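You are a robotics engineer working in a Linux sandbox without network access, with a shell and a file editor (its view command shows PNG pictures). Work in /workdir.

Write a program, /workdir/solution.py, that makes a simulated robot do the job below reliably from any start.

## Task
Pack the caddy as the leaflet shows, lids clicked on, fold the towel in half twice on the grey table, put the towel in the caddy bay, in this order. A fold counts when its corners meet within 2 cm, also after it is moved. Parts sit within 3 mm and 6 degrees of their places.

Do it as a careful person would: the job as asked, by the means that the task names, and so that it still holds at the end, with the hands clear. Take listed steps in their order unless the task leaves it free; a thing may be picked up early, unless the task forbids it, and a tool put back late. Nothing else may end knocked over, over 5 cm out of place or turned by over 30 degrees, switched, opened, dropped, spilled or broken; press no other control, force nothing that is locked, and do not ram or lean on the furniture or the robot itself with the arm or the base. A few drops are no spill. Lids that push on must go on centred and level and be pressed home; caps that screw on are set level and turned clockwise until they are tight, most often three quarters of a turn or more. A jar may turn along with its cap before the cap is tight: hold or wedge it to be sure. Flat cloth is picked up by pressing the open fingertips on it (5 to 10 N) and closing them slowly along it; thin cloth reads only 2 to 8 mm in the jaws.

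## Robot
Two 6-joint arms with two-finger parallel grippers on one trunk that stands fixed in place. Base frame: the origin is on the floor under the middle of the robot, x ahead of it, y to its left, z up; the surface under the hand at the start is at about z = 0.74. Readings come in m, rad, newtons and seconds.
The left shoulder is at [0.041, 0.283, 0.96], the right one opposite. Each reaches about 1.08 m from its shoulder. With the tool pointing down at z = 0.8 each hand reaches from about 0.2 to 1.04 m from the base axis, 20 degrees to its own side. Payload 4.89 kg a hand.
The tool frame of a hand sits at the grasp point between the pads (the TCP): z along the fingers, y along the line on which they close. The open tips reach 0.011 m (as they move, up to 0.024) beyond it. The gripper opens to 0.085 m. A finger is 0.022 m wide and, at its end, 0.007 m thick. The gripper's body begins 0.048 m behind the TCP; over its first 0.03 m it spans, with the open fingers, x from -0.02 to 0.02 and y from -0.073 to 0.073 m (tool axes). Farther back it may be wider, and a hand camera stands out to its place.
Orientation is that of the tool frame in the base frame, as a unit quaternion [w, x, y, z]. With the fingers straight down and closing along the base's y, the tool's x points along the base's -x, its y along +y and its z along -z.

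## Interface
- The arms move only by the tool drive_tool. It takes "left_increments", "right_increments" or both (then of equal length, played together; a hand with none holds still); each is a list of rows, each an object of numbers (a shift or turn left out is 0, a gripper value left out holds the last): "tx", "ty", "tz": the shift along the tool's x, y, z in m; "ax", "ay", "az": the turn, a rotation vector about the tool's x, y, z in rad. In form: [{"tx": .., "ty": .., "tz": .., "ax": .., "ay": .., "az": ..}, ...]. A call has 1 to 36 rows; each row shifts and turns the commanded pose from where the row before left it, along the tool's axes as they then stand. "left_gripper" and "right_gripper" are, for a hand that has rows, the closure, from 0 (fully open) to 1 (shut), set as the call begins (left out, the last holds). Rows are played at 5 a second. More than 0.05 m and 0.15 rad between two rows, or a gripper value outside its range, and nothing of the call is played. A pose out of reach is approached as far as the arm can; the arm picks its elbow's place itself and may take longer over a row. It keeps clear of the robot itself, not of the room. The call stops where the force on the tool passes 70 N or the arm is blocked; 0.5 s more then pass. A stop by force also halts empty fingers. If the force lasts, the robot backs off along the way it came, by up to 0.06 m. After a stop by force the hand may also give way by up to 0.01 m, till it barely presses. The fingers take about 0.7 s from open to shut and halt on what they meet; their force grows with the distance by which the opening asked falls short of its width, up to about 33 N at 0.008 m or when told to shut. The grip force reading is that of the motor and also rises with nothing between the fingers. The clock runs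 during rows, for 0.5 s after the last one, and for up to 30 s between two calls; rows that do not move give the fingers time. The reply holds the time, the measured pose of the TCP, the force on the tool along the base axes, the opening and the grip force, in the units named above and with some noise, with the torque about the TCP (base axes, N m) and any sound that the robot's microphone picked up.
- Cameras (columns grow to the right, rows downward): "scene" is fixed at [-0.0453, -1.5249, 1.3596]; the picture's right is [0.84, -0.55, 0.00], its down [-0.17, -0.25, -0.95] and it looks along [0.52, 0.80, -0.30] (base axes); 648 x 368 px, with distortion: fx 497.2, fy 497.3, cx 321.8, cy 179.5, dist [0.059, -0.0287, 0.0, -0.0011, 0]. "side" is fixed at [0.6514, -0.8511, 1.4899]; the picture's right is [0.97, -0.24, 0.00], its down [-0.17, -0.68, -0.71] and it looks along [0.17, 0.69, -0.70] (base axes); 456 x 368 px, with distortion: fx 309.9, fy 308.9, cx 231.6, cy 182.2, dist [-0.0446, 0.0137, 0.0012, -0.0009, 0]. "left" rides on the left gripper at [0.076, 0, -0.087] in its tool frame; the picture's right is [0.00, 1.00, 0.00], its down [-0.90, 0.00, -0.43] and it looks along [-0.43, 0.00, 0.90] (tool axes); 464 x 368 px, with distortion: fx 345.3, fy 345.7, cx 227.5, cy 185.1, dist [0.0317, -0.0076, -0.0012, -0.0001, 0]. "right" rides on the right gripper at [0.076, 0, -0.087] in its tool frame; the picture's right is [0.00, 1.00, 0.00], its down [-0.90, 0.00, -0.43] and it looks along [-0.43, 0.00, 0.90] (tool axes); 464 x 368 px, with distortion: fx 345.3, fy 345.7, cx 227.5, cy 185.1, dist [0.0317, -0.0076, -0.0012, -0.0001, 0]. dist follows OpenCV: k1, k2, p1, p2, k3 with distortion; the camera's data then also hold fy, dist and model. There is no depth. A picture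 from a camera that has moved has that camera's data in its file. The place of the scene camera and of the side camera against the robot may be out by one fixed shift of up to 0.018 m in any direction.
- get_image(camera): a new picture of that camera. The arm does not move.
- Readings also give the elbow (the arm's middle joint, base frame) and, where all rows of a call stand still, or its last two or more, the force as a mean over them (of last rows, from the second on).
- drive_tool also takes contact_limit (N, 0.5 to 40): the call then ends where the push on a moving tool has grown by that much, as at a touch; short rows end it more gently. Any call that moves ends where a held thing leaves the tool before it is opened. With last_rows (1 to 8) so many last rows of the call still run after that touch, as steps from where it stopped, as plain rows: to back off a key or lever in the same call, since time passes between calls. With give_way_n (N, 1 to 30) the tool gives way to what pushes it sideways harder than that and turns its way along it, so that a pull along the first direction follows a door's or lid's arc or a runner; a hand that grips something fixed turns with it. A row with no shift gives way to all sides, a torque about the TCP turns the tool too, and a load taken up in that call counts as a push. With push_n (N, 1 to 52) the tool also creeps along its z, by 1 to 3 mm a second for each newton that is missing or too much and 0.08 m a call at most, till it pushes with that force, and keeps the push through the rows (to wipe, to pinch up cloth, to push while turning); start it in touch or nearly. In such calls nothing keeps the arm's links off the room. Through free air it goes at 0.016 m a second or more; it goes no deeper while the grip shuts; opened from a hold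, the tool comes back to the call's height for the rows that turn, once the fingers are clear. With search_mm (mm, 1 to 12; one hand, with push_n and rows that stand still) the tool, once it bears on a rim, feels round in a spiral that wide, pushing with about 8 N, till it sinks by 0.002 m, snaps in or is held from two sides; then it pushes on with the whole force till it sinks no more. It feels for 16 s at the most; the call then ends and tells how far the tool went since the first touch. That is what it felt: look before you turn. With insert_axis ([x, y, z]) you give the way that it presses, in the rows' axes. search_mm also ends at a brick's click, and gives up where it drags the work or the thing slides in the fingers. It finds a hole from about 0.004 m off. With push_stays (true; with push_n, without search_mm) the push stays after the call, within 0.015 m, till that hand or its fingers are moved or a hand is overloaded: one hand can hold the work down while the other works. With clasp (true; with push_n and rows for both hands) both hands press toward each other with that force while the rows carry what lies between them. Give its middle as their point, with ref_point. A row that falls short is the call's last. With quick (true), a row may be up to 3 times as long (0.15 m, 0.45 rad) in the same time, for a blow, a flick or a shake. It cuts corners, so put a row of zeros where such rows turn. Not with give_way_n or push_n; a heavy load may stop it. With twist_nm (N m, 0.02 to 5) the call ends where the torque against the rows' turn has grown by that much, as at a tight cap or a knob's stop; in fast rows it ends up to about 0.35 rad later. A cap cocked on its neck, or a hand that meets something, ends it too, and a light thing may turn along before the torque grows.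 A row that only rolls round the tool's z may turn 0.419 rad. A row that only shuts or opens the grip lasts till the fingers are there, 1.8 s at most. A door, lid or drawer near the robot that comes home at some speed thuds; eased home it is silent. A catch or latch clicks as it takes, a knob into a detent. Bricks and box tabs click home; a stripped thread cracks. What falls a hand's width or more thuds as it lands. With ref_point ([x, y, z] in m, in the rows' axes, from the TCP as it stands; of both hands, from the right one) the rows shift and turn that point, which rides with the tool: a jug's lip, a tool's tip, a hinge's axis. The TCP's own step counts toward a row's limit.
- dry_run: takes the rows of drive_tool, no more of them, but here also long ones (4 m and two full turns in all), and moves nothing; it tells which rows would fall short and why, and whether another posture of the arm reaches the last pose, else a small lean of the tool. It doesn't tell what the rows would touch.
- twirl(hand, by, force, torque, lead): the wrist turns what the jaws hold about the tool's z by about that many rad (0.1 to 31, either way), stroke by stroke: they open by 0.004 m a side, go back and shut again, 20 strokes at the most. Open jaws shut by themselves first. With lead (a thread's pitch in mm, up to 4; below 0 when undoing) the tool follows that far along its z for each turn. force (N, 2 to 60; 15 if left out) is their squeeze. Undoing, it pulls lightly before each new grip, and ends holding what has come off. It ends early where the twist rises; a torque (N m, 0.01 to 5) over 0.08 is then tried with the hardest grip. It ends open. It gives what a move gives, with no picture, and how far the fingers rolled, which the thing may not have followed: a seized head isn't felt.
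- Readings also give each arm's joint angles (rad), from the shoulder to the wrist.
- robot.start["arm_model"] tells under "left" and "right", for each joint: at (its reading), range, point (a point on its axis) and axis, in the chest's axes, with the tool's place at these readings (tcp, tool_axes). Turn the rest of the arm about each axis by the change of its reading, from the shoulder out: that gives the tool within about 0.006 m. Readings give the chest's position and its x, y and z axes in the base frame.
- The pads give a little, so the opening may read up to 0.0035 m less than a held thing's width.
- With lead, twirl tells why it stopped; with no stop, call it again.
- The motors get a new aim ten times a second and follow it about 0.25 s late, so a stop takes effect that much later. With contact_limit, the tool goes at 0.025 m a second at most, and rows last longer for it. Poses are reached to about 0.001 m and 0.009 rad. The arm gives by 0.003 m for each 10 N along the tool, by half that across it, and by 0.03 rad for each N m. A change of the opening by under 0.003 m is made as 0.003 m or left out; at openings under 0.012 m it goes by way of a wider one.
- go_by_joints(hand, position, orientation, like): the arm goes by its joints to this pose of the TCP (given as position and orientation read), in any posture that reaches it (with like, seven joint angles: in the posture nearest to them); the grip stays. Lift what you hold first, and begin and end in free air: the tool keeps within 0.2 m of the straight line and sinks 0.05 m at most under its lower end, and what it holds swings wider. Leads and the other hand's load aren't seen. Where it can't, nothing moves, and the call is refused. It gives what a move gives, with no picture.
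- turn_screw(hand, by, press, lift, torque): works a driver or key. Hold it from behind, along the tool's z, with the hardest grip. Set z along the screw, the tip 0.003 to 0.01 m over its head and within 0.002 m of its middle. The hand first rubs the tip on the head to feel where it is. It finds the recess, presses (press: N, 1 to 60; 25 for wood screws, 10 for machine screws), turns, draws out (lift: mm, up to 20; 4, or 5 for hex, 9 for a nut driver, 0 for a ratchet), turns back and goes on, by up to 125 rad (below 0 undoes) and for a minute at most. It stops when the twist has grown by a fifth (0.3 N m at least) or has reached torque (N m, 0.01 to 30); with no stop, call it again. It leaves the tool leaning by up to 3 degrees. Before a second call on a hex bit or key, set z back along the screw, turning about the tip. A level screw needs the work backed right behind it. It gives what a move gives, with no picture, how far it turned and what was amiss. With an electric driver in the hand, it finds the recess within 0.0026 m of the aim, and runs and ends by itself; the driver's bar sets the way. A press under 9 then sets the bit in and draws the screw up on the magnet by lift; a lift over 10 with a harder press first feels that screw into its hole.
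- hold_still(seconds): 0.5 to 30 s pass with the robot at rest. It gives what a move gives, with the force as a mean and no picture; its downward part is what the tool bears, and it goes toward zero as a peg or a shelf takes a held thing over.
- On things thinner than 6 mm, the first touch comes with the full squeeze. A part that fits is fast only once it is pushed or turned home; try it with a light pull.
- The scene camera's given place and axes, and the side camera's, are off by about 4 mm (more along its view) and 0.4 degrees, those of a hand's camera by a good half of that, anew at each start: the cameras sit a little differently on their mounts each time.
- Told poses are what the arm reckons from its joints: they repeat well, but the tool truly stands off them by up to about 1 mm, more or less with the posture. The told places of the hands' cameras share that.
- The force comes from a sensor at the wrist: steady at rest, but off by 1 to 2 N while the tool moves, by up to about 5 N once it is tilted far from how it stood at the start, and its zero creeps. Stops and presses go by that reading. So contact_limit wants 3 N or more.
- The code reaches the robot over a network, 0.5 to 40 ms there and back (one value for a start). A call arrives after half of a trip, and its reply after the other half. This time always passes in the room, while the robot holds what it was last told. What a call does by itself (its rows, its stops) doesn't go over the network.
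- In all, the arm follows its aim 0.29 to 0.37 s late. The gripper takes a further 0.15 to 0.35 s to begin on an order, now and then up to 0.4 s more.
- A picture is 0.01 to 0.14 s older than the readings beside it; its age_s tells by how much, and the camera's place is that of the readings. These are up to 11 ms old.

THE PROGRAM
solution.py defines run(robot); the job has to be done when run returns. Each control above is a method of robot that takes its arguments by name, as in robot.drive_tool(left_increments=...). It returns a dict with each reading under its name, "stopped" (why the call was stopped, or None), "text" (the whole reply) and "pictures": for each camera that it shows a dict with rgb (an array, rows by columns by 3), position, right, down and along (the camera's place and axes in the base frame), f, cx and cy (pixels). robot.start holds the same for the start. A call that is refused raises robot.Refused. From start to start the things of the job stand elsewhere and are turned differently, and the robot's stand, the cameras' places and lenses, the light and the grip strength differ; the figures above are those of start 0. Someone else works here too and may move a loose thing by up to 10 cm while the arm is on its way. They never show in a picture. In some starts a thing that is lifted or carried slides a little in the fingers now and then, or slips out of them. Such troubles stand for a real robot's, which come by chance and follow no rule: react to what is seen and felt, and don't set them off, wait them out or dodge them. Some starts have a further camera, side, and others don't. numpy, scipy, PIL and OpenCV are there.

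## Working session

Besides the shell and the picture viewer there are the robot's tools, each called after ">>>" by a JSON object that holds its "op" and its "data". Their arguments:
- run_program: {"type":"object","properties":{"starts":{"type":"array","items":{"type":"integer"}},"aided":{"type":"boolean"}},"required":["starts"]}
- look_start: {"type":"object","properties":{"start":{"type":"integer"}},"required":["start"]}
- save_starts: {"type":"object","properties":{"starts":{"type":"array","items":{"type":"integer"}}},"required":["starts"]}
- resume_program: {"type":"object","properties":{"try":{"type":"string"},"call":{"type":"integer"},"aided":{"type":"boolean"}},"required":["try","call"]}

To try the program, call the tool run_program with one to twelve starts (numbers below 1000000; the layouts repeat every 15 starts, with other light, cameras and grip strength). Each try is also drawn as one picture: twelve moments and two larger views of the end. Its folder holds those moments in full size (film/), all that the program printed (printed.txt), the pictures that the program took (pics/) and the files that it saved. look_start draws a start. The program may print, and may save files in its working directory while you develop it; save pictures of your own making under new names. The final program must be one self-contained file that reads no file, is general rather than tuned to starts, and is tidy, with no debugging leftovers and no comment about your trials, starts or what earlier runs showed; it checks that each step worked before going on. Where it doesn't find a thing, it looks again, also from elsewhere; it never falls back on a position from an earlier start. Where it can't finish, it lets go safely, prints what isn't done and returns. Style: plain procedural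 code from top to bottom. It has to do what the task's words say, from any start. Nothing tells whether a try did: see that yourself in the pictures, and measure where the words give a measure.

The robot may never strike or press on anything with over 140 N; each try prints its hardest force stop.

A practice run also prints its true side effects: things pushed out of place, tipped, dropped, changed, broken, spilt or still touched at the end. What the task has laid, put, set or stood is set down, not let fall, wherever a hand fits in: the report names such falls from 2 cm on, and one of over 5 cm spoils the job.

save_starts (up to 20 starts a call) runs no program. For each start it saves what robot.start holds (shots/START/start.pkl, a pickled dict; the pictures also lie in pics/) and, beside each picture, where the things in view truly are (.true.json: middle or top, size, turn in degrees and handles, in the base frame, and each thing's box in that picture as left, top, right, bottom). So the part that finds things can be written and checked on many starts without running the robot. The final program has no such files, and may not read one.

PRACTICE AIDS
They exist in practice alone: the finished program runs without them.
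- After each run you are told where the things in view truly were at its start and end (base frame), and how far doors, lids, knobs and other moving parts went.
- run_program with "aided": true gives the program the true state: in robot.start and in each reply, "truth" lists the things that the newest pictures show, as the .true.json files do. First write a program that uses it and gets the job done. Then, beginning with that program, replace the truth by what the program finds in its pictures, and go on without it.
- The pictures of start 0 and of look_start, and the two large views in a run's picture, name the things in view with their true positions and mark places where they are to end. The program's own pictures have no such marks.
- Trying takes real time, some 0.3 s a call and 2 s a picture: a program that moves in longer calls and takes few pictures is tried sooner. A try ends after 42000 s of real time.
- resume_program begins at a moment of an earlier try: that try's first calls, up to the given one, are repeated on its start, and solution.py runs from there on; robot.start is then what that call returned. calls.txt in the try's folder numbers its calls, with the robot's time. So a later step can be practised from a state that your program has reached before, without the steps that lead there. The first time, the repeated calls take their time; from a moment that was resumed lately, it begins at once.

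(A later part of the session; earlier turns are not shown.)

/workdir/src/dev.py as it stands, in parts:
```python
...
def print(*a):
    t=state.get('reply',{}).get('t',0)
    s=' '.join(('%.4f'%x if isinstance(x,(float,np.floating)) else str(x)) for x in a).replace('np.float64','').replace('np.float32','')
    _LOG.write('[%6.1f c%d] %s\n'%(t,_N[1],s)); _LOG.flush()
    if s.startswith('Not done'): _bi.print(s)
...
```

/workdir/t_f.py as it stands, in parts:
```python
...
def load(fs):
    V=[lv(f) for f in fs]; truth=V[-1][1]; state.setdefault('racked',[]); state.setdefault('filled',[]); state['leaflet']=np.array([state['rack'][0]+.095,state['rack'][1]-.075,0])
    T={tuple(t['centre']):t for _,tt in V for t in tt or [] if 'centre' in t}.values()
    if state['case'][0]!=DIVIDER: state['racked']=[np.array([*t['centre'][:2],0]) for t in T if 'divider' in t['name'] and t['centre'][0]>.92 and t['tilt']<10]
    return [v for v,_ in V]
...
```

```bash
cd /workdir; cat tc.py; python3 tc.py 024 115 | cut -c1-260 | head -150
```

```text
import sys,re
run=sys.argv[1]
for s in sys.argv[2].split(','):
    L=open(f'runs/{run}_start{s}/log.txt').read().split('PACKED')[-1].splitlines()
    print('==',s); n=0
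    lo,hi=(int(x) for x in sys.argv[3].split('-')) if len(sys.argv)>3 else (0,9999)
    for l in L:
        m=re.match(r'\[ *[\d.]+ c(\d+)\] *(.*)',l)
        if not m or not lo<=int(m[1])<=hi: continue
        t=m[2].replace('array(','').replace(')','').replace('(','')
        if t.startswith('holding'):
            v=re.findall(r"'(\w)\w+', ([\d.]+), \[([^\]]*)\]",t); t='   h '+' '.join(f"{a}{float(b)*1000:.1f}[{','.join(str(round(float(x))) for x in c.split(','))}]" for a,b,c in v)
            print(t,end=''); continue
        if t.startswith(('heap corners','triangle corners','variant','!')) and len(sys.argv)<5: continue
        t=re.sub(r'(\d\.\d{3})\d+',r'\1',t).replace(', ',',').replace('PEEK ','')
        t=re.sub(r' +',' ',t); t=re.sub(r' open [\d.]+','',t)
        print('\n'+m[1],t[:170],end='')
    print()
== 115

389 survey [[842,454,3],[896,293,3],[783,316,38],[610,401,3]] d [170,154,238,121,306,196] top 56 tips []
389 near corners [0.614 0.406] [0.677 0.276] 0.144 area 0.434
391 close look [0.099 1.029]
394 pressed 0.006 [0.2 0. 1.9]
400 pinched [[849,457,3],[883,301,7],[784,316,38],[610,401,3]] d [160,159,245,105,291,197] top 56 tips [[889,323,4]]   h l4.8[2,0,6]   h l4.4[0,1,-1]   h l4.4[1,0,0]
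406 trailed [[848,248,12],[799,413,43],[730,239,3],[713,7,5]] d [175,119,276,191,417,233] top 65 tips [[823,416,37]]
406 trail length 0.422 [0.714 0.008]
408 close look [0.625 0.458]
411 pressed 0.003 [-0.1 -0.3 1.8]
416 pinched [[848,249,12],[798,413,43],[731,241,3],[717,46,9]] d [174,118,242,189,377,196] top 65 tips [[822,416,38],[717,46,2]]   h r4.0[0,0,6] l4.4[0,0,0]   h r3.5[0,0,0] l4.4[0,0,-1]   h r2.9[0,0,0] l4.4[0,0,0]
419 hang2 [[565,241,-109],[492,336,116],[505,85,-89],[515,-69,117]] d [255,168,387,324,406,257] top 138 tips [[516,331,111],[516,-70,110]]   h r2.9[0,0,0] l4.4[0,0,1]
421 draped [[657,254,3],[831,339,17],[638,79,6],[854,-68,19]] d [194,176,378,324,408,262] top 39 tips [[855,331,12],[855,-69,12]]   h l4.4[1,0,-2]
426 beneath True 0.205
428 close look [ 3.226 -1.543]
431 pressed 0.003 [-0.2 0.2 1.7]
436 pinched [[698,246,2],[831,330,26],[638,85,6],[864,-72,10]] d [159,172,359,313,404,275] top 46 tips [[855,331,19],[700,246,2]]   h r4.4[-2,1,6] l4.4[1,1,-1]   h r4.4[0,0,-1] l4.4[1,0,-1]   h r4.4[0,3,0] l4.4[1,-2,0]
439 hang2 [[514,-69,287],[496,154,293],[508,24,50],[523,48,-65]] d [224,255,371,276,374,118] top 314 tips [[514,146,286],[515,-68,287]]   h r4.4[-1,2,0] l4.4[0,-2,2]
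441 draped [[960,-67,11],[930,155,21],[781,42,25],[635,111,9]] d [224,210,371,187,299,162] top 42 tips [[949,145,15],[962,-67,12]]
445 near corners [0.649 0.133] [0.646 0.097] 0.036 area 0.461
445 Trying again: the towel doesn't lie open
451 survey [[969,-73,25],[976,161,3],[778,41,22],[635,111,9]] d [235,222,382,232,345,160] top 44 tips []
451 near corners [0.653 0.136] [0.647 0.095] 0.041 area 0.461
453 close look [-0.141 -0.692]
456 pressed 0.003 [1.4 0.9 2.7]
461 pinched [[969,-73,25],[976,161,3],[777,40,22],[667,108,13]] d [235,223,352,234,314,130] top 44 tips [[668,110,2]]   h l3.5[0,1,6]   h l2.4[1,1,-1]   h l2.4[1,0,0]
467 trailed [[763,166,3],[638,-26,4],[790,289,3],[820,418,51]] d [229,126,263,350,482,141] top 51 tips [[821,418,40]]
467 trail length 0.478 [ 0.639 -0.025]
469 close look [-0.285 0.285]
472 pressed 0.003 [-0.5 -0.5 2.1]
477 pinched [[763,167,3],[650,10,4],[790,290,3],[820,418,51]] d [193,126,262,313,444,140] top 51 tips [[821,418,40],[651,11,2]]   h r4.4[-2,0,6] l2.4[1,1,0]   h r3.3[0,0,-1] l2.4[1,0,-1]   h r2.4[0,0,0] l2.4[2,0,0]
480 hang2 [[532,41,-108],[516,-71,114],[528,243,-127],[515,332,121]] d [249,203,371,396,403,264] top 121 tips [[516,331,110],[516,-71,111]]   h r2.4[-1,0,0] l2.4[1,0,0]
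482 draped [[618,27,7],[854,-69,15],[631,240,5],[855,331,23]] d [255,213,386,381,400,242] top 26 tips [[856,330,12],[855,-70,12]]   h l2.0[1,0,-1]
487 beneath False 0.234
489 close look [ 2.779 -0.548 ]
492 pressed 0.003 [ 0.3 -0.1 5.6]
497 pinched [[617,32,7],[862,-76,14],[672,229,7],[855,334,31]] d [268,205,385,359,410,212] top 31 tips [[856,330,21],[673,229,2]]   h r4.4[-2,0,5] l2.0[1,0,-1]   h r4.0[0,0,-1] l2.0[1,0,0]   h r4.0[0,0,0] l2.0[1,0,0]
500 hang2 [[603,109,-82],[526,-77,-114],[516,-68,294],[514,146,296]] d [204,425,390,408,467,214] top 296 tips [[514,146,285],[516,-68,288]]   h r2.4[-1,0,0] l2.0[1,1,0]
502 draped [[588,10,-12],[572,-99,-17],[961,-69,20],[946,146,20]] d [110,383,384,392,449,216] top 20 tips [[946,146,9],[963,-68,15]]
506 near corners [0.562 0.091] [ 0.571 -0.089] 0.181 area 0.741
506 Trying again: the towel doesn't lie open
512 survey [[588,10,-12],[573,-99,-18],[978,-64,3],[962,145,3]] d [110,397,398,407,460,210] top 19 tips []
514 close look [-6.238 -1.952]
517 pressed 0.006 [1.1 0.5 2.4]
523 pinched [[588,10,-12],[573,-99,-18],[978,-65,3],[954,133,11]] d [110,397,387,407,447,200] top 24 tips [[928,134,5]]   h l5.3[2,2,6]   h l5.3[1,1,-1]   h l5.3[1,0,0]
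529 trailed [[774,131,3],[668,-7,5],[837,292,3],[844,428,44]] d [174,173,308,343,471,142] top 58 tips [[822,417,39]]
529 trail length 0.450 [ 0.668 -0.005]
531 close look [ 1.625 -0.5 ]
534 pressed 0.003 [-0.5 -1. 1.9]
539 pinched [[774,133,3],[675,30,11],[838,292,3],[844,428,44]] d [143,171,306,309,434,142] top 58 tips [[822,417,39],[673,31,3]]   h r4.0[-1,-1,5] l5.3[1,0,-1]   h r2.4[0,0,-1] l5.3[1,0,-1]   h r2.4[0,0,-1] l5.3[2,0,0]
542 hang2 [[521,36,-117],[518,-69,121],[579,276,-77],[541,330,114]] d [260,250,374,402,400,202] top 128 tips [[516,332,110],[516,-71,112]]   h r2.4[0,0,0] l5.3[1,1,0]
544 draped [[616,44,6],[857,-68,19],[683,277,3],[880,328,15]] d [266,242,388,387,397,204] top 34 tips [[855,330,11],[855,-70,10]]   h l5.3[1,0,-2]
554 close look [-4.666 -1.735 ]
557 pressed 0.003 [0.6 0.8 2.2]
562 pinched [[615,51,6],[860,-74,6],[722,262,3],[847,369,3]] d [275,237,394,363,443,165] top 42 tips [[722,261,2]]   h l4.0[1,0,4]   h l3.5[1,1,-1]   h l3.5[1,0,-1]
568 trailed [[650,-17,9],[779,202,3],[826,420,41],[904,296,3]] d [254,472,403,226,156,151] top 52 tips [[824,419,42]]
568 trail length 0.468 [ 0.652 -0.016]
570 close look [ 0.722 -0.388]
573 pressed 0.006 [-1. -0.6 2.5]
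579 pinched [[671,12,16],[779,202,3],[826,420,42],[904,296,3]] d [219,437,368,226,156,152] top 52 tips [[824,419,42],[666,19,4]]   h r5.9[-2,0,3] l3.5[1,0,-1]   h r5.5[0,0,-1] l3.5[1,0,-1]   h r5.5[0,0,0] l3.5[1,0,0]
582 hang2 [[523,-68,123],[516,36,-117],[519,332,111],[600,232,-106]] d [262,400,385,374,214,252] top 123 tips [[516,331,111],[516,-71,110]]   h r5.5[-1,0,1] l3.5[1,1,0]
584 draped [[861,-66,25],[621,27,3],[857,331,11],[650,242,6]] d [258,397,374,385,217,225] top 26 tips [[855,330,11],[855,-70,13]]   h l4.0[1,0,-2]
589 beneath True 0.211
591 close look [ 1.89 -1.674]
594 pressed 0.004 [-0.5 -0.6 1.6]
599 pinched [[860,-92,3],[617,35,3],[856,332,19],[692,232,10]] d [274,424,365,382,211,192] top 29 tips [[855,331,20],[696,232,2]]   h r4.0[-1,1,6] l4.0[1,1,-2]   h r4.0[0,0,-1] l3.5[1,0,-1]   h r4.0[0,1,0] l3.5[1,0,0]
602 hang2 [[532,-70,-96],[513,-18,-11],[519,144,286],[516,-70,299]] d [101,438,395,338,314,214] top 299 tips [[517,145,286],[517,-68,288]]   h r3.5[-2,1,0] l3.5[0,0,2]
604 draped [[575,-41,1],[666,-12,3],[949,144,11],[957,-68,22]] d [96,417,384,323,297,212] top 33 tips [[946,145,11],[961,-66,11]]
608 near corners [0.617 0.103] [ 0.575 -0.037 ] 0.146 area 0.637
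608 Trying again: the towel doesn't lie open
614 survey [[575,-41,1],[666,-12,3],[944,163,3],[986,-85,3]] d [96,422,413,328,328,252] top 36 tips []
614 near corners [0.618 0.104] [ 0.577 -0.038] 0.148 area 0.639
616 close look [-1.271 -4.569]
619 pressed 0.006 [0.4 0.1 2.2]
625 pinched [[577,-38,2],[667,-10,3],[944,163,3],[986,-85,3]] d [94,418,412,327,328,252] top 37 tips [[643,74,4]]   h l5.9[0,1,2]   h l4.4[1,1,-2]   h l4.4[1,0,0]
631 trailed [[702,372,3],[769,358,5],[785,47,18],[755,93,3]] d [68,336,284,312,265,57] top 52 tips [[820,419,39]]
631 trail length 0.372 [0.79 0.047]
636 close look [-4.5 3.416]
639 pressed 0.006 [1. 0.5 2.4]
645 pinched [[701,373,3],[767,357,4],[778,78,30],[755,96,3]] d [68,306,282,280,261,40] top 42 tips [[782,88,4]]   h l4.0[0,1,7]   h l3.3[1,0,-2]   h l3.3[1,0,0]
651 trailed [[664,15,3],[839,153,6],[818,419,68],[708,271,9]] d [223,437,260,274,176,194] top 68 tips [[824,418,40]]
651 trail length 0.433 [0.67 0.012]
653 close look [-2.518 1.407]
656 pressed 0.010 [-1.4 -0.6 2.2]
662 pinched [[690,43,9],[839,154,6],[818,419,68],[708,271,8]] d [186,402,229,273,176,194] top 68 tips [[824,418,40],[692,44,9]]   h r6.4[-1,-2,5] l3.3[1,0,-1]   h r4.4[0,0,-1] l3.3[1,0,-2]   h r4.0[0,1,-1] l3.3[1,-1,0]
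665 hang2 [[516,-72,111],[534,6,-70],[511,335,137],[472,245,-107]] d [198,408,387,389,250,263] top 137 tips [[516,331,110],[515,-71,111]]   h r4.0[-2,1,4] l2.9[1,-1,-1]
667 draped [[858,-70,15],[698,0,3],[851,334,39],[634,236,8]] d [175,405,379,369,245,240] top 39 tips [[855,330,11],[856,-70,15]]   h l2.9[1,0,-2]
672 beneath False 0.241
674 close look [ 3.646 -0.757]
677 pressed 0.003 [-0.6 -0.9 1.8]
682 pinched [[845,-104,6],[694,11,3],[850,341,47],[670,231,10]] d [190,447,378,368,221,214] top 47 tips [[855,330,20],[673,232,2]]   h r4.0[-2,0,6] l2.9[1,0,-2]   h r4.0[0,0,-1] l2.9[1,0,-2]   h r4.0[0,0,-1] l2.9[1,0,-1]
685 hang2 [[475,-89,-97],[472,184,-85],[511,140,314],[515,-68,299]] d [273,472,399,403,461,209] top 314 tips [[514,146,286],[516,-68,288]]   h r4.0[-1,0,0] l2.9[1,0,-1]
687 draped [[579,-89,-8],[584,187,0],[942,142,39],[960,-72,25]] d [276,433,383,363,457,215] top 39 tips [[946,147,10],[963,-71,14]]
691 near corners [0.584 0.188] [ 0.577 -0.085] 0.273 area 0.996
693 hem corners {'left': [0.578 ,0.185],'right': [ 0.57 ,-0.092]}
694 hem [[579,-89,-8],[583,187,0],[993,173,4],[989,-92,3]] d [276,490,410,410,493,265] top 7 tips []
699 hem corners {'left': [0.571,0.185],'right': [ 0.57 ,-0.092]}
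700 hem [[580,-90,-8],[575,185,-3],[991,177,3],[989,-92,3]] d [275,490,409,416,498,269] top 7 tips []
702 under [[580,-90,-8],[575,185,-3],[991,177,3],[989,-92,3]] d [275,490,409,416,498,269] top 7 tips []
709 clasped [[581,-85,21],[583,178,31],[991,177,3],[989,-92,3]] d [263,487,408,409,488,269] top 31 tips [[603,151,23],[601,-58,23]]   h r2.9[-2,-1,2] l3.3[0,2,0]   h r2.9[0,0,-1] l2.9[2,1,-2]   h r2.9[0,0,0] l2.9[1,1,-1]
712 hang2 [[510,-92,299],[517,169,301],[502,179,-118],[500,-94,-116]] d [261,497,415,419,493,273] top 301 tips [[517,142,280],[517,-64,281]]   h r2.9[-1,0,0] l2.9[0,0,-1]
714 draped [[954,-95,46],[961,171,54],[579,183,0],[578,-91,1]] d [266,469,379,386,467,274] top 54 tips [[963,143,34],[963,-65,32]]   h r2.9[-1,0,1] l2.9[0,1,0]
717 lower corners [[0.577,0.182],[0.576,-0.094]]
718 back [[595,-92,65],[597,168,71],[579,183,0],[578,-91,0]] d [260,283,67,75,269,274] top 71 tips [[610,140,54],[610,-63,54]]   h r2.9[-3,-1,3] l2.9[-1,2,1]
720 over [[589,-88,28],[593,173,37],[579,183,1],[577,-91,1]] d [261,273,30,40,267,274] top 37 tips [[613,146,28],[610,-61,29]]
722 opened [[582,-88,17],[583,170,26],[579,183,1],[577,-91,1]] d [258,271,17,28,262,274] top 30 tips []
726 fold1 [[581,-92,5],[579,175,4],[579,183,-2],[578,-92,-1]] d [267,275,7,10,267,275] top 13 tips []
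726 rectangle [0.21 0.281 0.209 0.281 ] ledges [0.001 0.001] angle -0.447
729 under [[581,-92,5],[579,175,4],[579,183,-2],[578,-92,-1]] d [267,275,7,10,267,275] top 13 tips []
735 clasped [[580,-91,5],[607,162,26],[595,175,28],[577,-90,-1]] d [255,267,7,18,255,267] top 36 tips [[611,160,23]]   h l5.9[-1,1,1]
737 opened [[580,-91,5],[598,168,31],[590,178,23],[577,-91,-1]] d [261,270,7,15,262,270] top 31 tips []
740 under [[580,-91,5],[584,175,7],[581,182,-1],[577,-91,-2]] d [266,273,8,11,266,273] top 14 tips []
746 clasped [[580,-90,5],[599,168,31],[590,178,23],[576,-88,-1]] d [260,269,7,16,259,267] top 31 tips [[610,144,23]]   h l4.4[-1,2,1]
748 close look [ 0.037 -0.846]
751 pressed 0.007 [-0.4 -0.1 1.8]
757 pinched [[580,-90,5],[599,168,31],[592,179,24],[576,-88,-1]] d [260,270,7,15,259,269] top 31 tips [[610,144,24],[765,141,5]]   h r8.8[-1,0,6] l4.4[-1,1,1]   h r7.9[-1,-1,2] l4.8[0,2,1]
760 over [[580,-90,5],[592,-70,37],[591,-87,48],[576,-88,-1]] d [40,44,7,20,45,51] top 53 tips [[604,-50,33],[766,-66,22]]
764 far let go [[580,-90,5],[592,-70,37],[589,-88,45],[577,-89,-1]] d [40,41,7,20,45,48] top 48 tips [[604,-50,33]]
766 opened [[580,-90,5],[584,-82,22],[582,-95,24],[577,-89,-1]] d [19,20,7,13,25,26] top 40 tips []
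770 fold2 [[580,-90,6],[584,-81,17],[582,-94,19],[577,-89,-1]] d [15,14,8,13,21,21] top 40 tips []
770 rectangle [0.219 0.146 0.221 0.141] ledges [0.002 0.009 ] angle -2.290
772 under [[580,-90,6],[584,-81,17],[582,-94,19],[577,-89,-1]] d [15,14,8,13,21,21] top 40 tips []
778 clasped [[591,-91,27],[585,-88,32],[588,-96,43],[587,-87,26]] d [8,17,6,14,6,19] top 43 tips [[608,-67,23]]   h r9.2[-2,-1,2]
778 low 0.040   h r9.2[0,-1,-1]   h r9.2[-1,0,-1]
781 in bay [[787,-424,50],[778,-429,58],[787,-422,68],[782,-430,54]] d [13,18,9,15,6,17] top 68 tips [[760,-414,40]]
786 end [[788,-443,14],[788,-440,21],[782,-447,27],[785,-448,10]] d [8,15,7,11,14,17] top 39 tips []
786 rectangle [0.213 0.144 0.212 0.139] ledges [0.011 0.001] angle -7.153
786 wall 8337.672
```

```bash
cd /workdir; python3 t_dr.py 020,021,022,024 2>&1 | cut -c1-220 | head -90; python3 - <<'E'
import pickle
p,t,r,s=pickle.load(open('/workdir/runs/024_start114/304_right_view_from.pkl','rb'))
for x in t:
    if 'bottle' in x['name'] or 'lid' in x['name']: print(x); 
print(r['right_gripper_force'])
E
```

```text
021_start84 c120 pinch#3 (94, 0.0031, [600, 119], 27, np.int64(3)) trail 0.445 l3.2 beneath False 0.2412 -> ('0.2700', '0.9392') FAIL
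021_start84 c181 pinch#4 (155, 0.0048, [966, 120], 3, np.int64(4)) trail 0.461 l6.5 beneath False 0.2328 -> ('0.2700', '0.8726') 
021_start85 c94 pinch#2 (68, 0.0039, [682, 72], 13, np.int64(14)) trail 0.465 l2.3 beneath False 0.2484 -> ('0.2693', '0.9532') 
021_start86 c91 pinch#2 (66, 0.0038, [755, 302], 4, np.int64(2)) trail 0.457 l4.0 beneath False 0.2342 -> ('0.2717', '0.9670') 
021_start87 c55 pinch#1 (30, 0.0033, [725, 392], 0, np.int64(2)) trail 0.449 l4.1 beneath False 0.2399 -> ('0.3443', '0.9779') FAIL
021_start87 c115 pinch#2 (90, 0.0085, [950, 116], 12, np.int64(17)) trail 0.427 l4.1 beneath False 0.2394 -> ('0.2743', '0.9418') 
021_start88 c55 pinch#1 (30, 0.0033, [689, 251], 1, np.int64(2)) trail 0.456 l5.2 beneath False 0.2451 -> ('0.2728', '1.0741') 
021_start88 c251 pinch#3 (226, 0.0037, [799, 39], 9, np.int64(11)) trail 0.463 l2.8 beneath False 0.2337 -> ('0.2777', '0.9142') FAIL
021_start89 c131 pinch#5 (105, 0.0029, [652, 167], 14, np.int64(15)) trail 0.452 l4.8 beneath True 0.1907 -> ht hand fell short of its goal FAIL
021_start89 c200 pinch#6 (174, 0.0162, [941, -13], 25, np.int64(10)) trail 0.450 l4.0 beneath False 0.2448 -> d pose is now the measured one FAIL
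021_start90 c55 pinch#1 (30, 0.0029, [701, 349], 2, np.int64(3)) trail 0.465 l4.0 beneath False 0.2466 -> ('0.2680', '0.9259') FAIL
021_start91 c127 pinch#3 (102, 0.0041, [778, 229], 10, np.int64(2)) trail 0.462 l4.4 beneath False 0.2422 -> ('0.2717', '0.9875') 
021_start92 c56 pinch#1 (30, 0.0029, [722, 341], 2, np.int64(2)) trail 0.455 l4.1 beneath False 0.2433 -> ('0.2703', '0.9372') 
021_start93 c56 pinch#1 (30, 0.004, [686, 300], 2, np.int64(2)) trail 0.450 l4.0 beneath False 0.2500 -> ('0.2731', '0.9919') 
021_start94 c55 pinch#1 (30, 0.0034, [653, 236], 1, np.int64(2)) trail 0.467 l5.3 beneath False 0.2419 -> ('0.2690', '0.9332') 
021_start94 c225 pinch#3 (200, 0.0036, [695, 164], 2, np.int64(2)) trail 0.468 l4.0 beneath True 0.2078 -> ('0.1368', '0.6111') FAIL
021_start95 c56 pinch#1 (30, 0.0035, [657, 413], 2, np.int64(2)) trail 0.430 l4.0 beneath False 0.2375 -> ('0.2718', '0.9470') 
022_start100 c467 pinch#4 (440, 0.0039, [680, 31], 1, np.int64(2)) trail 0.446 l3.6 beneath False 0.2408 -> ('0.2717', '0.9893') 
022_start101 c417 pinch#2 (391, 0.0025, [663, 95], 3, np.int64(3)) trail 0.463 l4.5 beneath False 0.2535 -> ('0.2677', '0.9736') 
022_start102 c388 pinch#1 (362, 0.0036, [728, 391], 3, np.int64(2)) trail 0.465 l4.0 beneath False 0.2452 -> ('0.2660', '0.9658') 
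022_start103 c385 pinch#1 (359, 0.0038, [693, 249], 2, np.int64(2)) trail 0.443 l4.0 beneath False 0.2433 -> ('0.2683', '0.9839') 
022_start104 c460 pinch#1 (434, 0.0038, [729, 220], 8, np.int64(3)) trail 0.447 l3.4 beneath False 0.2513 -> ('0.2699', '0.9862') 
022_start104 c644 pinch#4 (618, 0.0035, [812, 79], 2, np.int64(2)) trail 0.461 l4.9 beneath False 0.2398 -> ('0.2657', '0.9633') 
022_start105 c390 pinch#1 (363, 0.0027, [702, 347], 1, np.int64(3)) trail 0.445 l3.6 beneath False 0.2443 -> ('0.2721', '0.9971') 
022_start106 c370 pinch#2 (344, 0.0037, [668, 32], 3, np.int64(2)) trail 0.481 l3.8 beneath False 0.2467 -> ('0.2652', '0.9597') 
022_start107 c359 pinch#1 (333, 0.0035, [725, 341], 1, np.int64(2)) trail 0.458 l3.6 beneath False 0.2350 -> ('0.2688', '0.9896') 
022_start96 c460 pinch#2 (434, 0.0041, [770, 20], 1, np.int64(2)) trail 0.451 l4.1 beneath True 0.2026 -> ('0.2722', '0.8260') FAIL
022_start96 c521 pinch#3 (495, 0.0039, [696, 223], 14, np.int64(16)) trail 0.469 l2.7 beneath False 0.2530 -> ('0.2671', '0.9742') 
022_start97 c355 pinch#1 (329, 0.0028, [684, 371], 3, np.int64(2)) trail 0.463 l4.0 beneath False 0.2332 -> ('0.2690', '0.9859') 
022_start98 c442 pinch#2 (416, 0.0025, [699, 25], 2, np.int64(3)) trail 0.459 l4.7 beneath False 0.2434 -> ('0.2620', '0.9755') 
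022_start99 c355 pinch#1 (329, 0.0032, [657, 248], 1, np.int64(2)) trail 0.437 l4.8 beneath False 0.2454 -> ('0.2707', '0.9957') 
024_start108 c405 pinch#1 (379, 0.003, [685, 299], 1, np.int64(2)) trail 0.452 l4.8 beneath False 0.2417 -> ('0.2727', '0.9991') 
024_start109 c348 pinch#1 (322, 0.0036, [652, 231], 5, np.int64(2)) trail 0.464 l4.1 beneath False 0.2374 -> ('0.2687', '0.9925') 
024_start110 c444 pinch#2 (418, 0.0036, [703, 65], 5, np.int64(2)) trail 0.426 l3.5 beneath False 0.2489 -> ('0.2690', '0.9947') 
024_start111 c455 pinch#3 (428, 0.0036, [663, 79], 5, np.int64(7)) trail 0.450 l3.2 beneath False 0.2393 -> ('0.2717', '0.9993') 
024_start112 c409 pinch#1 (383, 0.0037, [686, 370], 3, np.int64(2)) trail 0.451 l4.8 beneath False 0.2355 -> ('0.2630', '0.9338') 
024_start112 c720 pinch#9 (693, 0.0027, [665, 22], 3, np.int64(4)) trail 0.436 l4.1 beneath False 0.2382 -> ('0.2677', '0.9843') 
024_start113 c432 pinch#2 (406, 0.0036, [691, 24], 2, np.int64(2)) trail 0.479 l4.5 beneath False 0.2567 -> ('0.2648', '0.9378') 
024_start113 c561 pinch#4 (535, 0.0064, [771, 158], 3, np.int64(1)) trail 0.460 l2.8 beneath True 0.2078 -> ('0.2741', '0.8715') FAIL
024_start113 c678 pinch#8 (652, 0.0063, [644, 71], 30, np.int64(10)) trail 0.433 l5.9 beneath True 0.2047 -> d pose is now the measured one FAIL
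024_start113 c778 pinch#11 (751, 0.0035, [792, 25], 3, np.int64(2)) trail 0.422 l5.3 beneath True 0.2042 -> ('0.2035', '0.7568') FAIL
024_start113 c840 pinch#12 (814, 0.0118, [945, 96], 31, np.int64(15)) trail 0.427 l3.9 beneath True 0.2228 -> ('0.2738', '0.6897') FAIL
024_start113 c902 pinch#13 (875, 0.0198, [951, -48], 17, np.int64(5)) trail 0.432 l2.5 beneath False 0.2447 ->  FAIL
024_start114 c453 pinch#1 (427, 0.0035, [652, 246], 2, np.int64(3)) trail 0.445 l3.6 beneath False 0.2419 -> ('0.2687', '0.9913') 
024_start115 c426 pinch#1 (400, 0.0063, [889, 323], 23, np.int64(7)) trail 0.423 l4.4 beneath True 0.2050 -> ('0.0361', '0.4618') FAIL
024_start115 c487 pinch#2 (461, 0.0034, [668, 110], 11, np.int64(13)) trail 0.479 l2.0 beneath False 0.2348 -> ('0.1815', '0.7416') FAIL
024_start115 c589 pinch#4 (562, 0.0034, [722, 261], 1, np.int64(3)) trail 0.468 l4.0 beneath True 0.2115 -> ('0.1461', '0.6377') FAIL
024_start115 c672 pinch#6 (645, 0.0066, [782, 88], 28, np.int64(30)) trail 0.433 l2.9 beneath False 0.2415 -> ('0.2738', '0.9967') 
024_start116 c336 pinch#1 (310, 0.0034, [689, 431], 4, np.int64(2)) trail 0.426 l3.9 beneath False 0.2425 -> ('0.2714', '0.9993') 
024_start117 c368 pinch#1 (342, 0.0032, [725, 392], 4, np.int64(2)) trail 0.466 l5.1 beneath False 0.2465 -> ('0.2693', '0.9909') 
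024_start118 c554 pinch#2 (528, 0.0039, [695, 19], 2, np.int64(2)) trail 0.459 l3.6 beneath False 0.2430 -> ('0.2668', '0.9773') 
024_start119 c479 pinch#1 (452, 0.0041, [731, 219], 6, np.int64(3)) trail 0.451 l4.8 beneath False 0.2538 -> ('0.2640', '0.9661') 
{'name': 'sports bottle', 'centre': [0.842, -0.392, 0.814], 'size': [0.056, 0.056, 0.14], 'yaw': 28.0, 'tilt': 0, 'foot_top_z': [0.744, 0.884]}
{'name': 'sports bottle', 'centre': [0.847, -0.461, 0.814], 'size': [0.056, 0.056, 0.14], 'yaw': -128.0, 'tilt': 0, 'foot_top_z': [0.744, 0.884]}
{'name': 'sports bottle', 'centre': [0.844, -0.528, 0.814], 'size': [0.056, 0.056, 0.14], 'yaw': -108.0, 'tilt': 0, 'foot_top_z': [0.744, 0.884]}
{'name': 'sports bottle', 'centre': [0.85, -0.598, 0.814], 'size': [0.056, 0.056, 0.14], 'yaw': -48.0, 'tilt': 0, 'foot_top_z': [0.744, 0.884]}
{'name': 'bottle lid', 'centre': [0.842, -0.392, 0.889], 'size': [0.048, 0.047, 0.034], 'yaw': 155.0, 'tilt': 0, 'foot_top_z': [0.872, 0.906]}
{'name': 'bottle lid', 'centre': [0.847, -0.461, 0.889], 'size': [0.048, 0.047, 0.034], 'yaw': 159.0, 'tilt': 0, 'foot_top_z': [0.872, 0.906]}
{'name': 'bottle lid', 'centre': [0.844, -0.528, 0.889], 'size': [0.048, 0.047, 0.034], 'yaw': -5.0, 'tilt': 0, 'foot_top_z': [0.872, 0.906]}
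{'name': 'bottle lid', 'centre': [0.85, -0.598, 0.889], 'size': [0.048, 0.047, 0.034], 'yaw': -87.0, 'tilt': 0, 'foot_top_z': [0.872, 0.906]}
0.2
```

```bash
cd /workdir; cat t_o.py; python3 t_o.py 024 2>&1 | cut -c1-220; python3 t_o.py 022 2>&1 | cut -c1-220; python3 tc.py 024 113 425-480 | cut -c1-240;  python3 tc.py 024 112 405-470 | cut -c1-240
```

```text
import re,sys,glob,numpy as np
for d in sys.argv[1:]:
  for f in sorted(glob.glob(f'runs/{d}*/log.txt')):
    L=[l for l in open(f).read().split('\n') if 'stops so far' not in l]; out=[]
    for i,l in enumerate(L):
        if 'PEEK clasped' in l:
            h=next(x for x in L[i:] if 'holding' in x); out.append('/'.join('%s%.1f'%(a,float(b)*1000) for a,b in re.findall(r"'(\w)\w+', array\(([\d.]+)\)",h)))
    if out: print(f.split('/')[1],out)
024_start108 ['l2.7/r2.7', 'l4.8', 'r9.2']
024_start109 ['r3.1/l2.9', 'l5.3', 'l4.8', 'r9.6']
024_start110 ['l2.7/r2.7', 'l4.7', 'r9.5']
024_start111 ['r2.8/l2.8', 'l4.8', 'r10.0']
024_start112 ['r3.6/l2.8', 'l4.8', 'r7.6', 'r2.8/l2.8', 'l4.8', 'r9.2']
024_start113 ['r3.6/l2.8']
024_start114 ['l2.9/r2.9', 'l4.7', 'r9.1']
024_start115 ['r2.9/l3.3', 'l5.9', 'l4.4', 'r9.2']
024_start116 ['l2.7/r2.7', 'l4.7', 'r9.7']
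024_start117 ['r2.9/l2.9', 'l4.8', 'r9.6']
024_start118 ['l2.7/r2.7', 'l4.8', 'r9.2']
024_start119 ['l2.8/r2.8', 'l4.8', 'r9.6']
022_start100 ['r2.7/l2.7', 'l4.8', 'r9.5']
022_start101 ['l2.9/r2.9', 'l4.8', 'r9.1']
022_start102 ['r2.9/l2.9', 'l4.7', 'r9.7']
022_start103 ['r2.8/l2.8', 'l4.8', 'r9.6']
022_start104 ['r2.3/l2.7', 'l5.3', 'r2.7/l2.7', 'l5.7']
022_start105 ['r3.2/l2.8', 'l4.4', 'r8.8']
022_start106 ['r2.9/l3.2', 'l4.8', 'r9.3']
022_start107 ['l2.7/r2.7', 'l4.8', 'r9.2']
022_start96 ['r4.4/l2.7', 'l4.8', 'r8.3']
022_start97 ['l2.8/r2.8', 'l4.8', 'r9.6']
022_start98 ['r2.9/l2.9', 'l4.7', 'r9.1']
022_start99 ['l2.7/r2.7', 'l4.5', 'r8.7']
== 113

425 hang2 [[517,313,109],[410,222,-104],[510,-92,125],[497,9,-101]] d [255,405,370,401,230,248] top 125 tips [[516,312,110],[515,-90,111]]   h r3.1[1,-1,1] l4.5[0,0,0]
427 draped [[856,313,11],[615,221,6],[851,-91,26],[659,5,3]] d [258,404,366,392,220,216] top 26 tips [[856,312,13],[856,-89,12]]   h l4.5[0,0,-2]
432 beneath False 0.256
434 close look [ 3.617 -0.198]
437 pressed 0.004 [ 0.3 -0.3 2.8]
442 pinched [[855,313,18],[654,213,9],[855,-111,9],[658,7,3]] d [225,424,364,381,206,230] top 28 tips [[855,312,20],[655,213,3]]   h r6.4[-1,0,4] l4.5[0,0,-1]   h r2.0[1,-1,0] l4.5[0,0,-1]   h r2.0[1,-1,0] l4.5[0,0,-1]
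445 hang2 [[515,125,286],[515,-87,295],[481,-110,-111],[480,160,-102]] d [212,463,391,408,469,270] top 295 tips [[516,127,286],[516,-87,288]]   h r2.0[0,-1,0] l4.5[0,0,0]
447 draped [[945,125,12],[958,-88,16],[580,-97,-35],[573,178,-12]] d [213,430,377,382,469,276] top 21 tips [[947,126,13],[959,-87,9]]
451 near corners [0.572 0.171] [ 0.58 -0.093] 0.264 area 0.937
453 hem corners {'left': [0.563 ,0.175],'right': [ 0.561 ,-0.101]}
454 hem [[970,153,14],[960,-107,11],[584,-96,-36],[575,178,-14]] d [260,462,397,379,480,275] top 14 tips []
462 hem corners {'left': [0.562,0.175],'right': [ 0.563,-0.102]}
463 hem [[973,156,13],[966,-109,11],[583,-98,-30],[574,176,-14]] d [265,467,400,385,485,275] top 13 tips []
465 under [[973,156,13],[966,-109,11],[592,-98,-31],[575,176,-15]] d [265,460,399,377,485,275] top 13 tips []
472 clasped [[973,156,13],[966,-109,11],[606,-91,17],[571,161,33]] d [265,442,403,360,479,255] top 33 tips [[594,141,24],[595,-68,24]]   h r3.6[0,2,1] l2.8[2,-1,-1]   h r3.1[1,0,0] l2.8[0,0,-1]   h r3.1[1,0,0] l2.8[0,-1,0]
475 hang2 [[541,158,-104],[497,-106,-116],[514,-108,273],[516,143,307]] d [268,462,412,389,491,253] top 307 tips [[516,123,281],[516,-83,280]]   h r3.1[0,-1,0] l2.8[0,0,0]
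477 draped [[585,148,-9],[586,-125,-1],[963,-108,24],[959,145,58]] d [273,458,380,378,464,255] top 58 tips [[963,123,33],[964,-83,33]]   h r3.1[1,1,1] l2.8[2,-1,-1]
480 lower corners [[0.577,0.151],[0.583,-0.126]]
== 112
   h l4.8[0,-1,0]
409 beneath False 0.235
411 close look [2.471 0.255]
414 pressed 0.004 [-0.5 -0.5 2.8]
419 pinched [[653,8,3],[857,-103,3],[683,198,4],[858,314,19]] d [232,192,369,348,417,210] top 40 tips [[854,313,20],[684,197,3]]   h r4.1[-2,2,5] l4.8[0,0,0]   h r2.0[0,0,0] l4.8[0,0,0]   h r2.0[1,0,0] l4.8[0,1,0]
422 hang2 [[514,204,-97],[491,-68,-129],[515,-87,289],[514,131,288]] d [275,483,392,419,463,218] top 300 tips [[514,128,287],[515,-88,287]]   h r2.0[-2,0,0] l4.8[0,1,0]
424 draped [[577,190,-12],[576,-86,-32],[961,-88,13],[946,128,12]] d [277,475,375,388,430,217] top 23 tips [[946,126,11],[961,-89,12]]
428 near corners [0.572 0.181] [ 0.575 -0.082] 0.263 area 0.933
430 hem corners {'left': [0.564 ,0.185],'right': [ 0.561,-0.091 ]}
431 hem [[575,189,-11],[577,-86,-34],[965,-101,5],[975,154,14]] d [276,486,402,390,467,255] top 14 tips []
433 under [[576,189,-11],[591,-86,-36],[965,-101,5],[975,154,14]] d [277,485,401,377,456,255] top 14 tips []
440 clasped [[574,183,27],[596,-76,3],[965,-101,5],[975,154,14]] d [261,484,402,370,443,255] top 32 tips [[597,152,24],[593,-57,24]]   h r3.6[-2,1,0] l2.8[2,3,1]   h r2.8[1,0,0] l2.8[0,0,0]   h r2.8[0,0,-1] l2.8[0,1,0]
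443 hang2 [[513,153,302],[502,-103,258],[520,-130,-103],[511,141,-111]] d [260,494,413,362,442,271] top 303 tips [[514,122,280],[515,-82,280]]   h r2.8[-1,0,-1] l2.8[0,1,0]
445 draped [[961,157,56],[946,-103,17],[599,-138,3],[585,135,-9]] d [263,470,382,349,433,274] top 58 tips [[964,126,35],[962,-84,34]]   h r2.8[-2,2,-1] l2.8[1,2,0]
448 lower corners [[0.576,0.143],[0.594,-0.136]]
449 back [[591,153,70],[612,-106,30],[599,-138,3],[585,135,-9]] d [263,299,81,44,246,274] top 73 tips [[609,123,54],[610,-83,54]]   h r2.8[0,0,0] l2.8[0,0,-1]   h r2.8[0,0,0] l2.8[0,0,0]
452 hang2 [[514,155,302],[503,-106,259],[508,-129,-103],[497,144,-111]] d [265,495,413,363,447,273] top 303 tips [[515,124,279],[515,-83,280]]   h r2.8[0,0,0] l2.8[0,0,-1]
454 draped [[959,153,55],[927,-105,17],[581,-117,-5],[585,156,-9]] d [263,468,379,347,431,273] top 56 tips [[962,121,33],[944,-85,34]]   h r2.8[-2,1,1] l2.8[1,2,0]
457 lower corners [[0.574,0.160],[0.575,-0.118]]
458 back [[590,152,68],[612,-105,29],[581,-117,-5],[585,156,-9]] d [261,279,77,48,265,273] top 73 tips [[609,123,54],[610,-82,53]]   h r2.8[-2,1,0] l2.8[2,3,2]
460 over [[585,153,32],[626,-105,8],[580,-117,-5],[585,156,-9]] d [262,273,41,49,265,273] top 37 tips [[609,123,28],[617,-84,28]]
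462 opened [[577,151,22],[626,-105,8],[580,-117,-5],[585,156,-9]] d [261,269,32,49,265,273] top 36 tips []
466 fold1 [[576,157,2],[626,-105,8],[580,-117,-5],[585,156,-9]] d [267,274,14,49,265,273] top 36 tips []
466 rectangle [0.209 0.281 0.207 0.279] ledges [0. 0.001] angle 0.000
469 under [[576,157,2],[626,-105,8],[580,-117,-5],[585,156,-9]] d [267,274,14,49,265,273] top 36 tips []
```

```bash
cd /workdir; sed -n '/^def find_towel/,$p' src/c_vision.py; cat sub.py; cat src/x10.py; grep -h calibrated runs/024_start110/log.txt runs/024_start114/log.txt; cat t_towel.py
```

```text
def find_towel(view, cell):
    """Points all over the towel."""
    grid, cloth, _ = towel_plan(view, cell)
    patches = blobs(cloth, 0.008 / cell ** 2)
    return grid[patches[0][:, 1], patches[0][:, 0]] if patches else None


def towel_outline(view, z=TABLE + 0.005):
    """The towel's outline, anticlockwise in steps of a millimetre, and which of its points are truly seen."""
    grid, cloth, clear = towel_plan(view, 0.001, z)
    contours = cv2.findContours(cloth, cv2.RETR_EXTERNAL, cv2.CHAIN_APPROX_NONE)[0]
    contour = max(contours, key=cv2.contourArea, default=None)
    if contour is None or cv2.contourArea(contour) < 600:
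        raise Trouble("can't see the towel")
    columns, rows = contour[:, 0].T
    points = uniform_filter1d(grid[rows, columns], 3, axis=0, mode="wrap")
    seen = cv2.erode(clear.astype(np.uint8), np.ones((7, 7), np.uint8))[rows, columns] > 0
    gone = np.concatenate([[0.0], np.cumsum(length(np.diff(points, axis=0)))])
    index = np.searchsorted(gone, np.arange(0.0, gone[-1], 0.001))
    return points[index], seen[index]


def towel_corners(points, seen, span=40):
    """The outward corners of an outline: the tip, the two edges' ways from it, its angle and its crookedness."""
    before, after = np.roll(points, span // 2, 0) - points, np.roll(points, -(span // 2), 0) - points
    angles = (bearing(before.T) - bearing(after.T)) % (2 * np.pi)
    corners = []
    for k in np.flatnonzero((angles < 135 * DEGREE) & (angles <= minimum_filter1d(angles, span, mode="wrap"))):
        sides = [np.take(np.arange(len(points)), k + way * np.arange(6, span), mode="wrap") for way in (1, -1)]
        sides = [points[side[seen[side]]] for side in sides]
        if not seen[k] or min(map(len, sides)) < 12:
            continue
        lines = [np.linalg.svd(side - side.mean(0), full_matrices=False) for side in sides]
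        ways = np.array([axes[0] * np.sign(axes[0] @ (side.mean(0) - points[k]))
                         for side, (_, _, axes) in zip(sides, lines)])
        normals = np.array([axes[1] for _, _, axes in lines])
        tip = np.linalg.lstsq(normals, [normal @ side.mean(0) for normal, side in zip(normals, sides)], rcond=None)[0]
        corners.append({"tip": tip if length(tip - points[k]) < 0.006 else points[k], "ways": ways,
                        "angle": np.arccos(np.clip(ways[0] @ ways[1], -1, 1)), "index": k,
                        "crooked": max(spread[1] for _, spread, _ in lines) / np.sqrt(span)
                        + length(tip - points[k]) / 5})
    return corners


def square_corner(points, seen, way, reach=0.066):
    """Where two edges of an outline meet, toward a diagonal way; the tip itself may curl and isn't used."""
    offsets = np.abs(points - points[np.argmax(points @ way)])
    edges = [seen & (offsets[:, k] < 0.45 * reach) & (np.abs(offsets[:, 1 - k] / reach - 0.7) < 0.3) for k in (0, 1)]
    if not all(edge.any() for edge in edges):
        raise Trouble("a corner of the towel isn't square")
    return np.array([np.median(points[edge, k]) for k, edge in enumerate(edges)])


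def dog_eared(points, seen, way):
    """Whether the tip of an outline's corner, toward a diagonal way, is missing because it is turned in."""
    corner = square_corner(points, seen, way)
    return ((corner - points[length(points - corner) < 0.06]) @ unit(np.array(way))).min() > 0.0165


def ledge(view, z, corner, along, inward):
    """How far lower layers of the folded towel stand out under the top one, along an edge from its outline's corner."""
    light, cloth = np.log(cv2.GaussianBlur(view["grey"], (0, 0), 0.7) + 8), painted(view, "pink")
    depths, runs = np.arange(0.0, 0.04, 0.0005), np.arange(0.0, 0.038, 0.001)[:, None, None]
    widest = 0.0
    for slant in np.arange(-0.2, 0.21, 0.025):
        points = corner + (0.022 + runs) * along + (depths[:, None] + slant * runs) * inward
        profile, inside = (plan_view(view, image, points, z) for image in (light, cloth))
        lines = (np.abs(np.median(2 * profile[:, 3:-3] - profile[:, :-6] - profile[:, 6:], axis=0))
                 * inside[:, :-6].min(0))
        widest = max(widest, (depths[3:-3][lines > 0.04] - 0.0045).max(initial=0.0))
    return widest


def read_leaflet(view):
    """The colours of the four round bottle tops in the leaflet's plan, from the robot's left."""
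    blue = painted(view, "blue") | (view["grey"] < 0.45 * np.percentile(view["grey"], 90))
    spots = []
    for colour in COLOURS:
        hue, tolerance = PAINT[colour][:2]
        h, s, _ = cv2.split(view["hsv"])
        for patch in blobs((np.abs(wrapped(h - hue, 360)) < tolerance + 2) & (s > 0.45) & (view["clear"] > 0), 50):
            middle, radius = cv2.minEnclosingCircle(patch.astype(np.float32))
            ring = np.array(middle) + (1.2 * radius + 1) * heading(np.arange(24) * np.pi / 12).T
            if len(patch) > 0.55 * np.pi * radius ** 2 and sample(blue, ring).mean() > 0.5:
                spots.append((colour, np.array(middle), radius))
    for _, middle, radius in spots:
        row = [(on_level(view, pixel, TABLE)[1], colour) for colour, pixel, _ in spots
               if length(pixel - middle) < 9.5 * radius and abs(pixel[1] - middle[1]) < 1.5 * radius]
        if sorted(colour for _, colour in row) == sorted(COLOURS):
            return [colour for _, colour in sorted(row, reverse=True)]
    return None


def sub(f,a,b,n=1):
    s=open(f).read(); assert s.count(a)>=1,(f,a)
    if n==1: assert s.count(a)==1,(f,a,s.count(a))
    open(f,'w').write(s.replace(a,b))
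def between(f,a,b,new):
    s=open(f).read(); i=s.index(a); j=s.index(b,i+1) if b else len(s); open(f,'w').write(s[:i]+new+s[j:])
A,B,C,P,R,S,T,Z=['src/%s.py'%n for n in('a_head','b_motion','c_vision','d_pack','d2_rescue','d3_steps','e_towel','z_run')]

_run0=_run
def _run(robot):
    if robot.start['t']<1: return _run0(robot)
    state.clear(); state.update(_ST); state.update(robot=robot,reply=robot.start); CAP[0]=robot.start['t']+100
    try:
        for gap in (0.0065,0.004):
            GAP[0]=gap
            outline=towel_outline(survey("right",(state["edge"]-0.08,state["middle"]+0.02),0.22)); peek('hem',['right'])
            corners={hand:square_corner(*outline,(-1,SIDE[hand])) for hand in HANDS}; print(corners,dog_eared(*outline,(-1,-1)))
            if not dog_eared(*outline,(-1,-1)): return
            stroke_hem('right',corners)
        survey("right",(state["edge"]-0.08,state["middle"]+0.02),0.22); peek('hem',['right'])
    except Trouble as t: print('TROUBLE',t)
[  19.9 c13] calibrated [ 0.7397 -0.3091 -0.0014] [-0.0121 -1.5784 -2.1172 -0.0982  0.8279  0.6748] edge 0.5944
[  19.9 c13] calibrated [ 0.7151 -0.4971  0.0138] [-0.7309 -1.1619 -1.3218  2.3008 -4.648  -1.4491] edge 0.5949
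exec(open('/workdir/fake.py').read())
peek=lambda *t:None
def poly(c):
    c=np.array(c,float); p=loop(c,0.001); return p,np.ones(len(p),bool)
def look(h): return h
ledge=lambda *a:0.0; INSET=lambda:0.036; GAP=[0.006]
stage=[0]
def find_towel(view,cell): return None if view=='right' else np.array(state['tw']['own_corners'])[:,:2]
def edge_near(hand,point,way,aside): return np.array(point)
def towel_outline(view,z=0):
    f=sys._getframe(1).f_code.co_name; y=state['middle']
    if f=='trail': return poly([(.82,y+.38),(.66,y+.16),(.69,y-.07),(.84,y+.11)])
    if f=='first_fold' or f=='<listcomp>': return poly([(.576,y-.137),(.78,y-.137),(.78,y+.137),(.576,y+.137)])
    if f=='lay_triangle':
        h=tips_of('left')[:2]; return poly([h,h+(-.21,-.12),h+(-.02,-.42)])
    stage[0]+=not(stage[0]==6 and f=='survey')
    A=np.array(state['tw']['own_corners'])[3,:2]; n=.572
    return poly([None,[A,A+(.02,-.2),A+(.3,-.2),A+(.25,.0)],[(n+.02,y-.137),(n+.414,y-.137),(n+.414,y+.137),(n,y+.137)],[(n+.02,y-.137),(n+.414,y-.137),(n+.414,y+.137),(n+.02,y+.137)],[(n,y-.137),(n+.414,y-.137),(n+.414,y+.137),(n,y+.137)],[(n,y-.137),(n+.21,y-.137),(n+.21,y+.137),(n,y+.137)],
       [(n,y-.137),(n+.21,y-.137),(n+.21,y),(n,y)],placed(state['caddy'],[(-.075,-.105),(.065,-.105),(.065,.105),(-.075,.105)])][min(stage[0],7)])
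def q4(h,p):
    last,mid,first=wrist_joints(h,p); o=first-PAN_AXIS[h]; d=length(o); fw=unit(o*[1,1,0])
    a=np.arctan2(length(o[:2]),o[2]); q1=a-np.arccos(np.clip((.4277**2+d*d-.392**2)/(2*.4277*d),-1,1)); q3=np.pi-np.arccos(np.clip((.4277**2+.392**2-d*d)/(2*.4277*.392),-1,1))
    z=tool_axes(p)[:,2]; return q1+q3+np.arctan2(z@fw,-z[2])
print('model check',q4('right',backed(np.array([.552,-.06,.7313,70*DEGREE,0,np.pi/2]),tip_reach(0))),4.33)
for s in (0,9,11,4,7,2,5,14):
    layout(s); state['stowed']={(k,c) for k in('bottle','lid') for c in COLOURS}; state['loose']={}
    state['pinching']=set(); state['edge']=.595; stage[0]=0; BAYS=[[9,9]]*(s+(s%15+6)%15%6==0 or s)+[state['bay0']] if 0 else [[9,9]]*[1,2,4,5][s%4]+[state['bay0']]; LOG.clear(); fold_and_stow()
    B=obstacles(); B=B[B[:,6]!=TABLE+.05]
    room=min((clearance(B,h,p,0.03),h,tuple(p.round(3).tolist())) for h,p,_ in LOG[40:] if p[1]<state['middle']-.05 and p[0]>.65 and p[2]>.8)
    print(s,round(state['middle'],3),round(state['robot'].t),'max q4',round(max(q4(h,p) for h,p,_ in LOG),2),stage,room)
```

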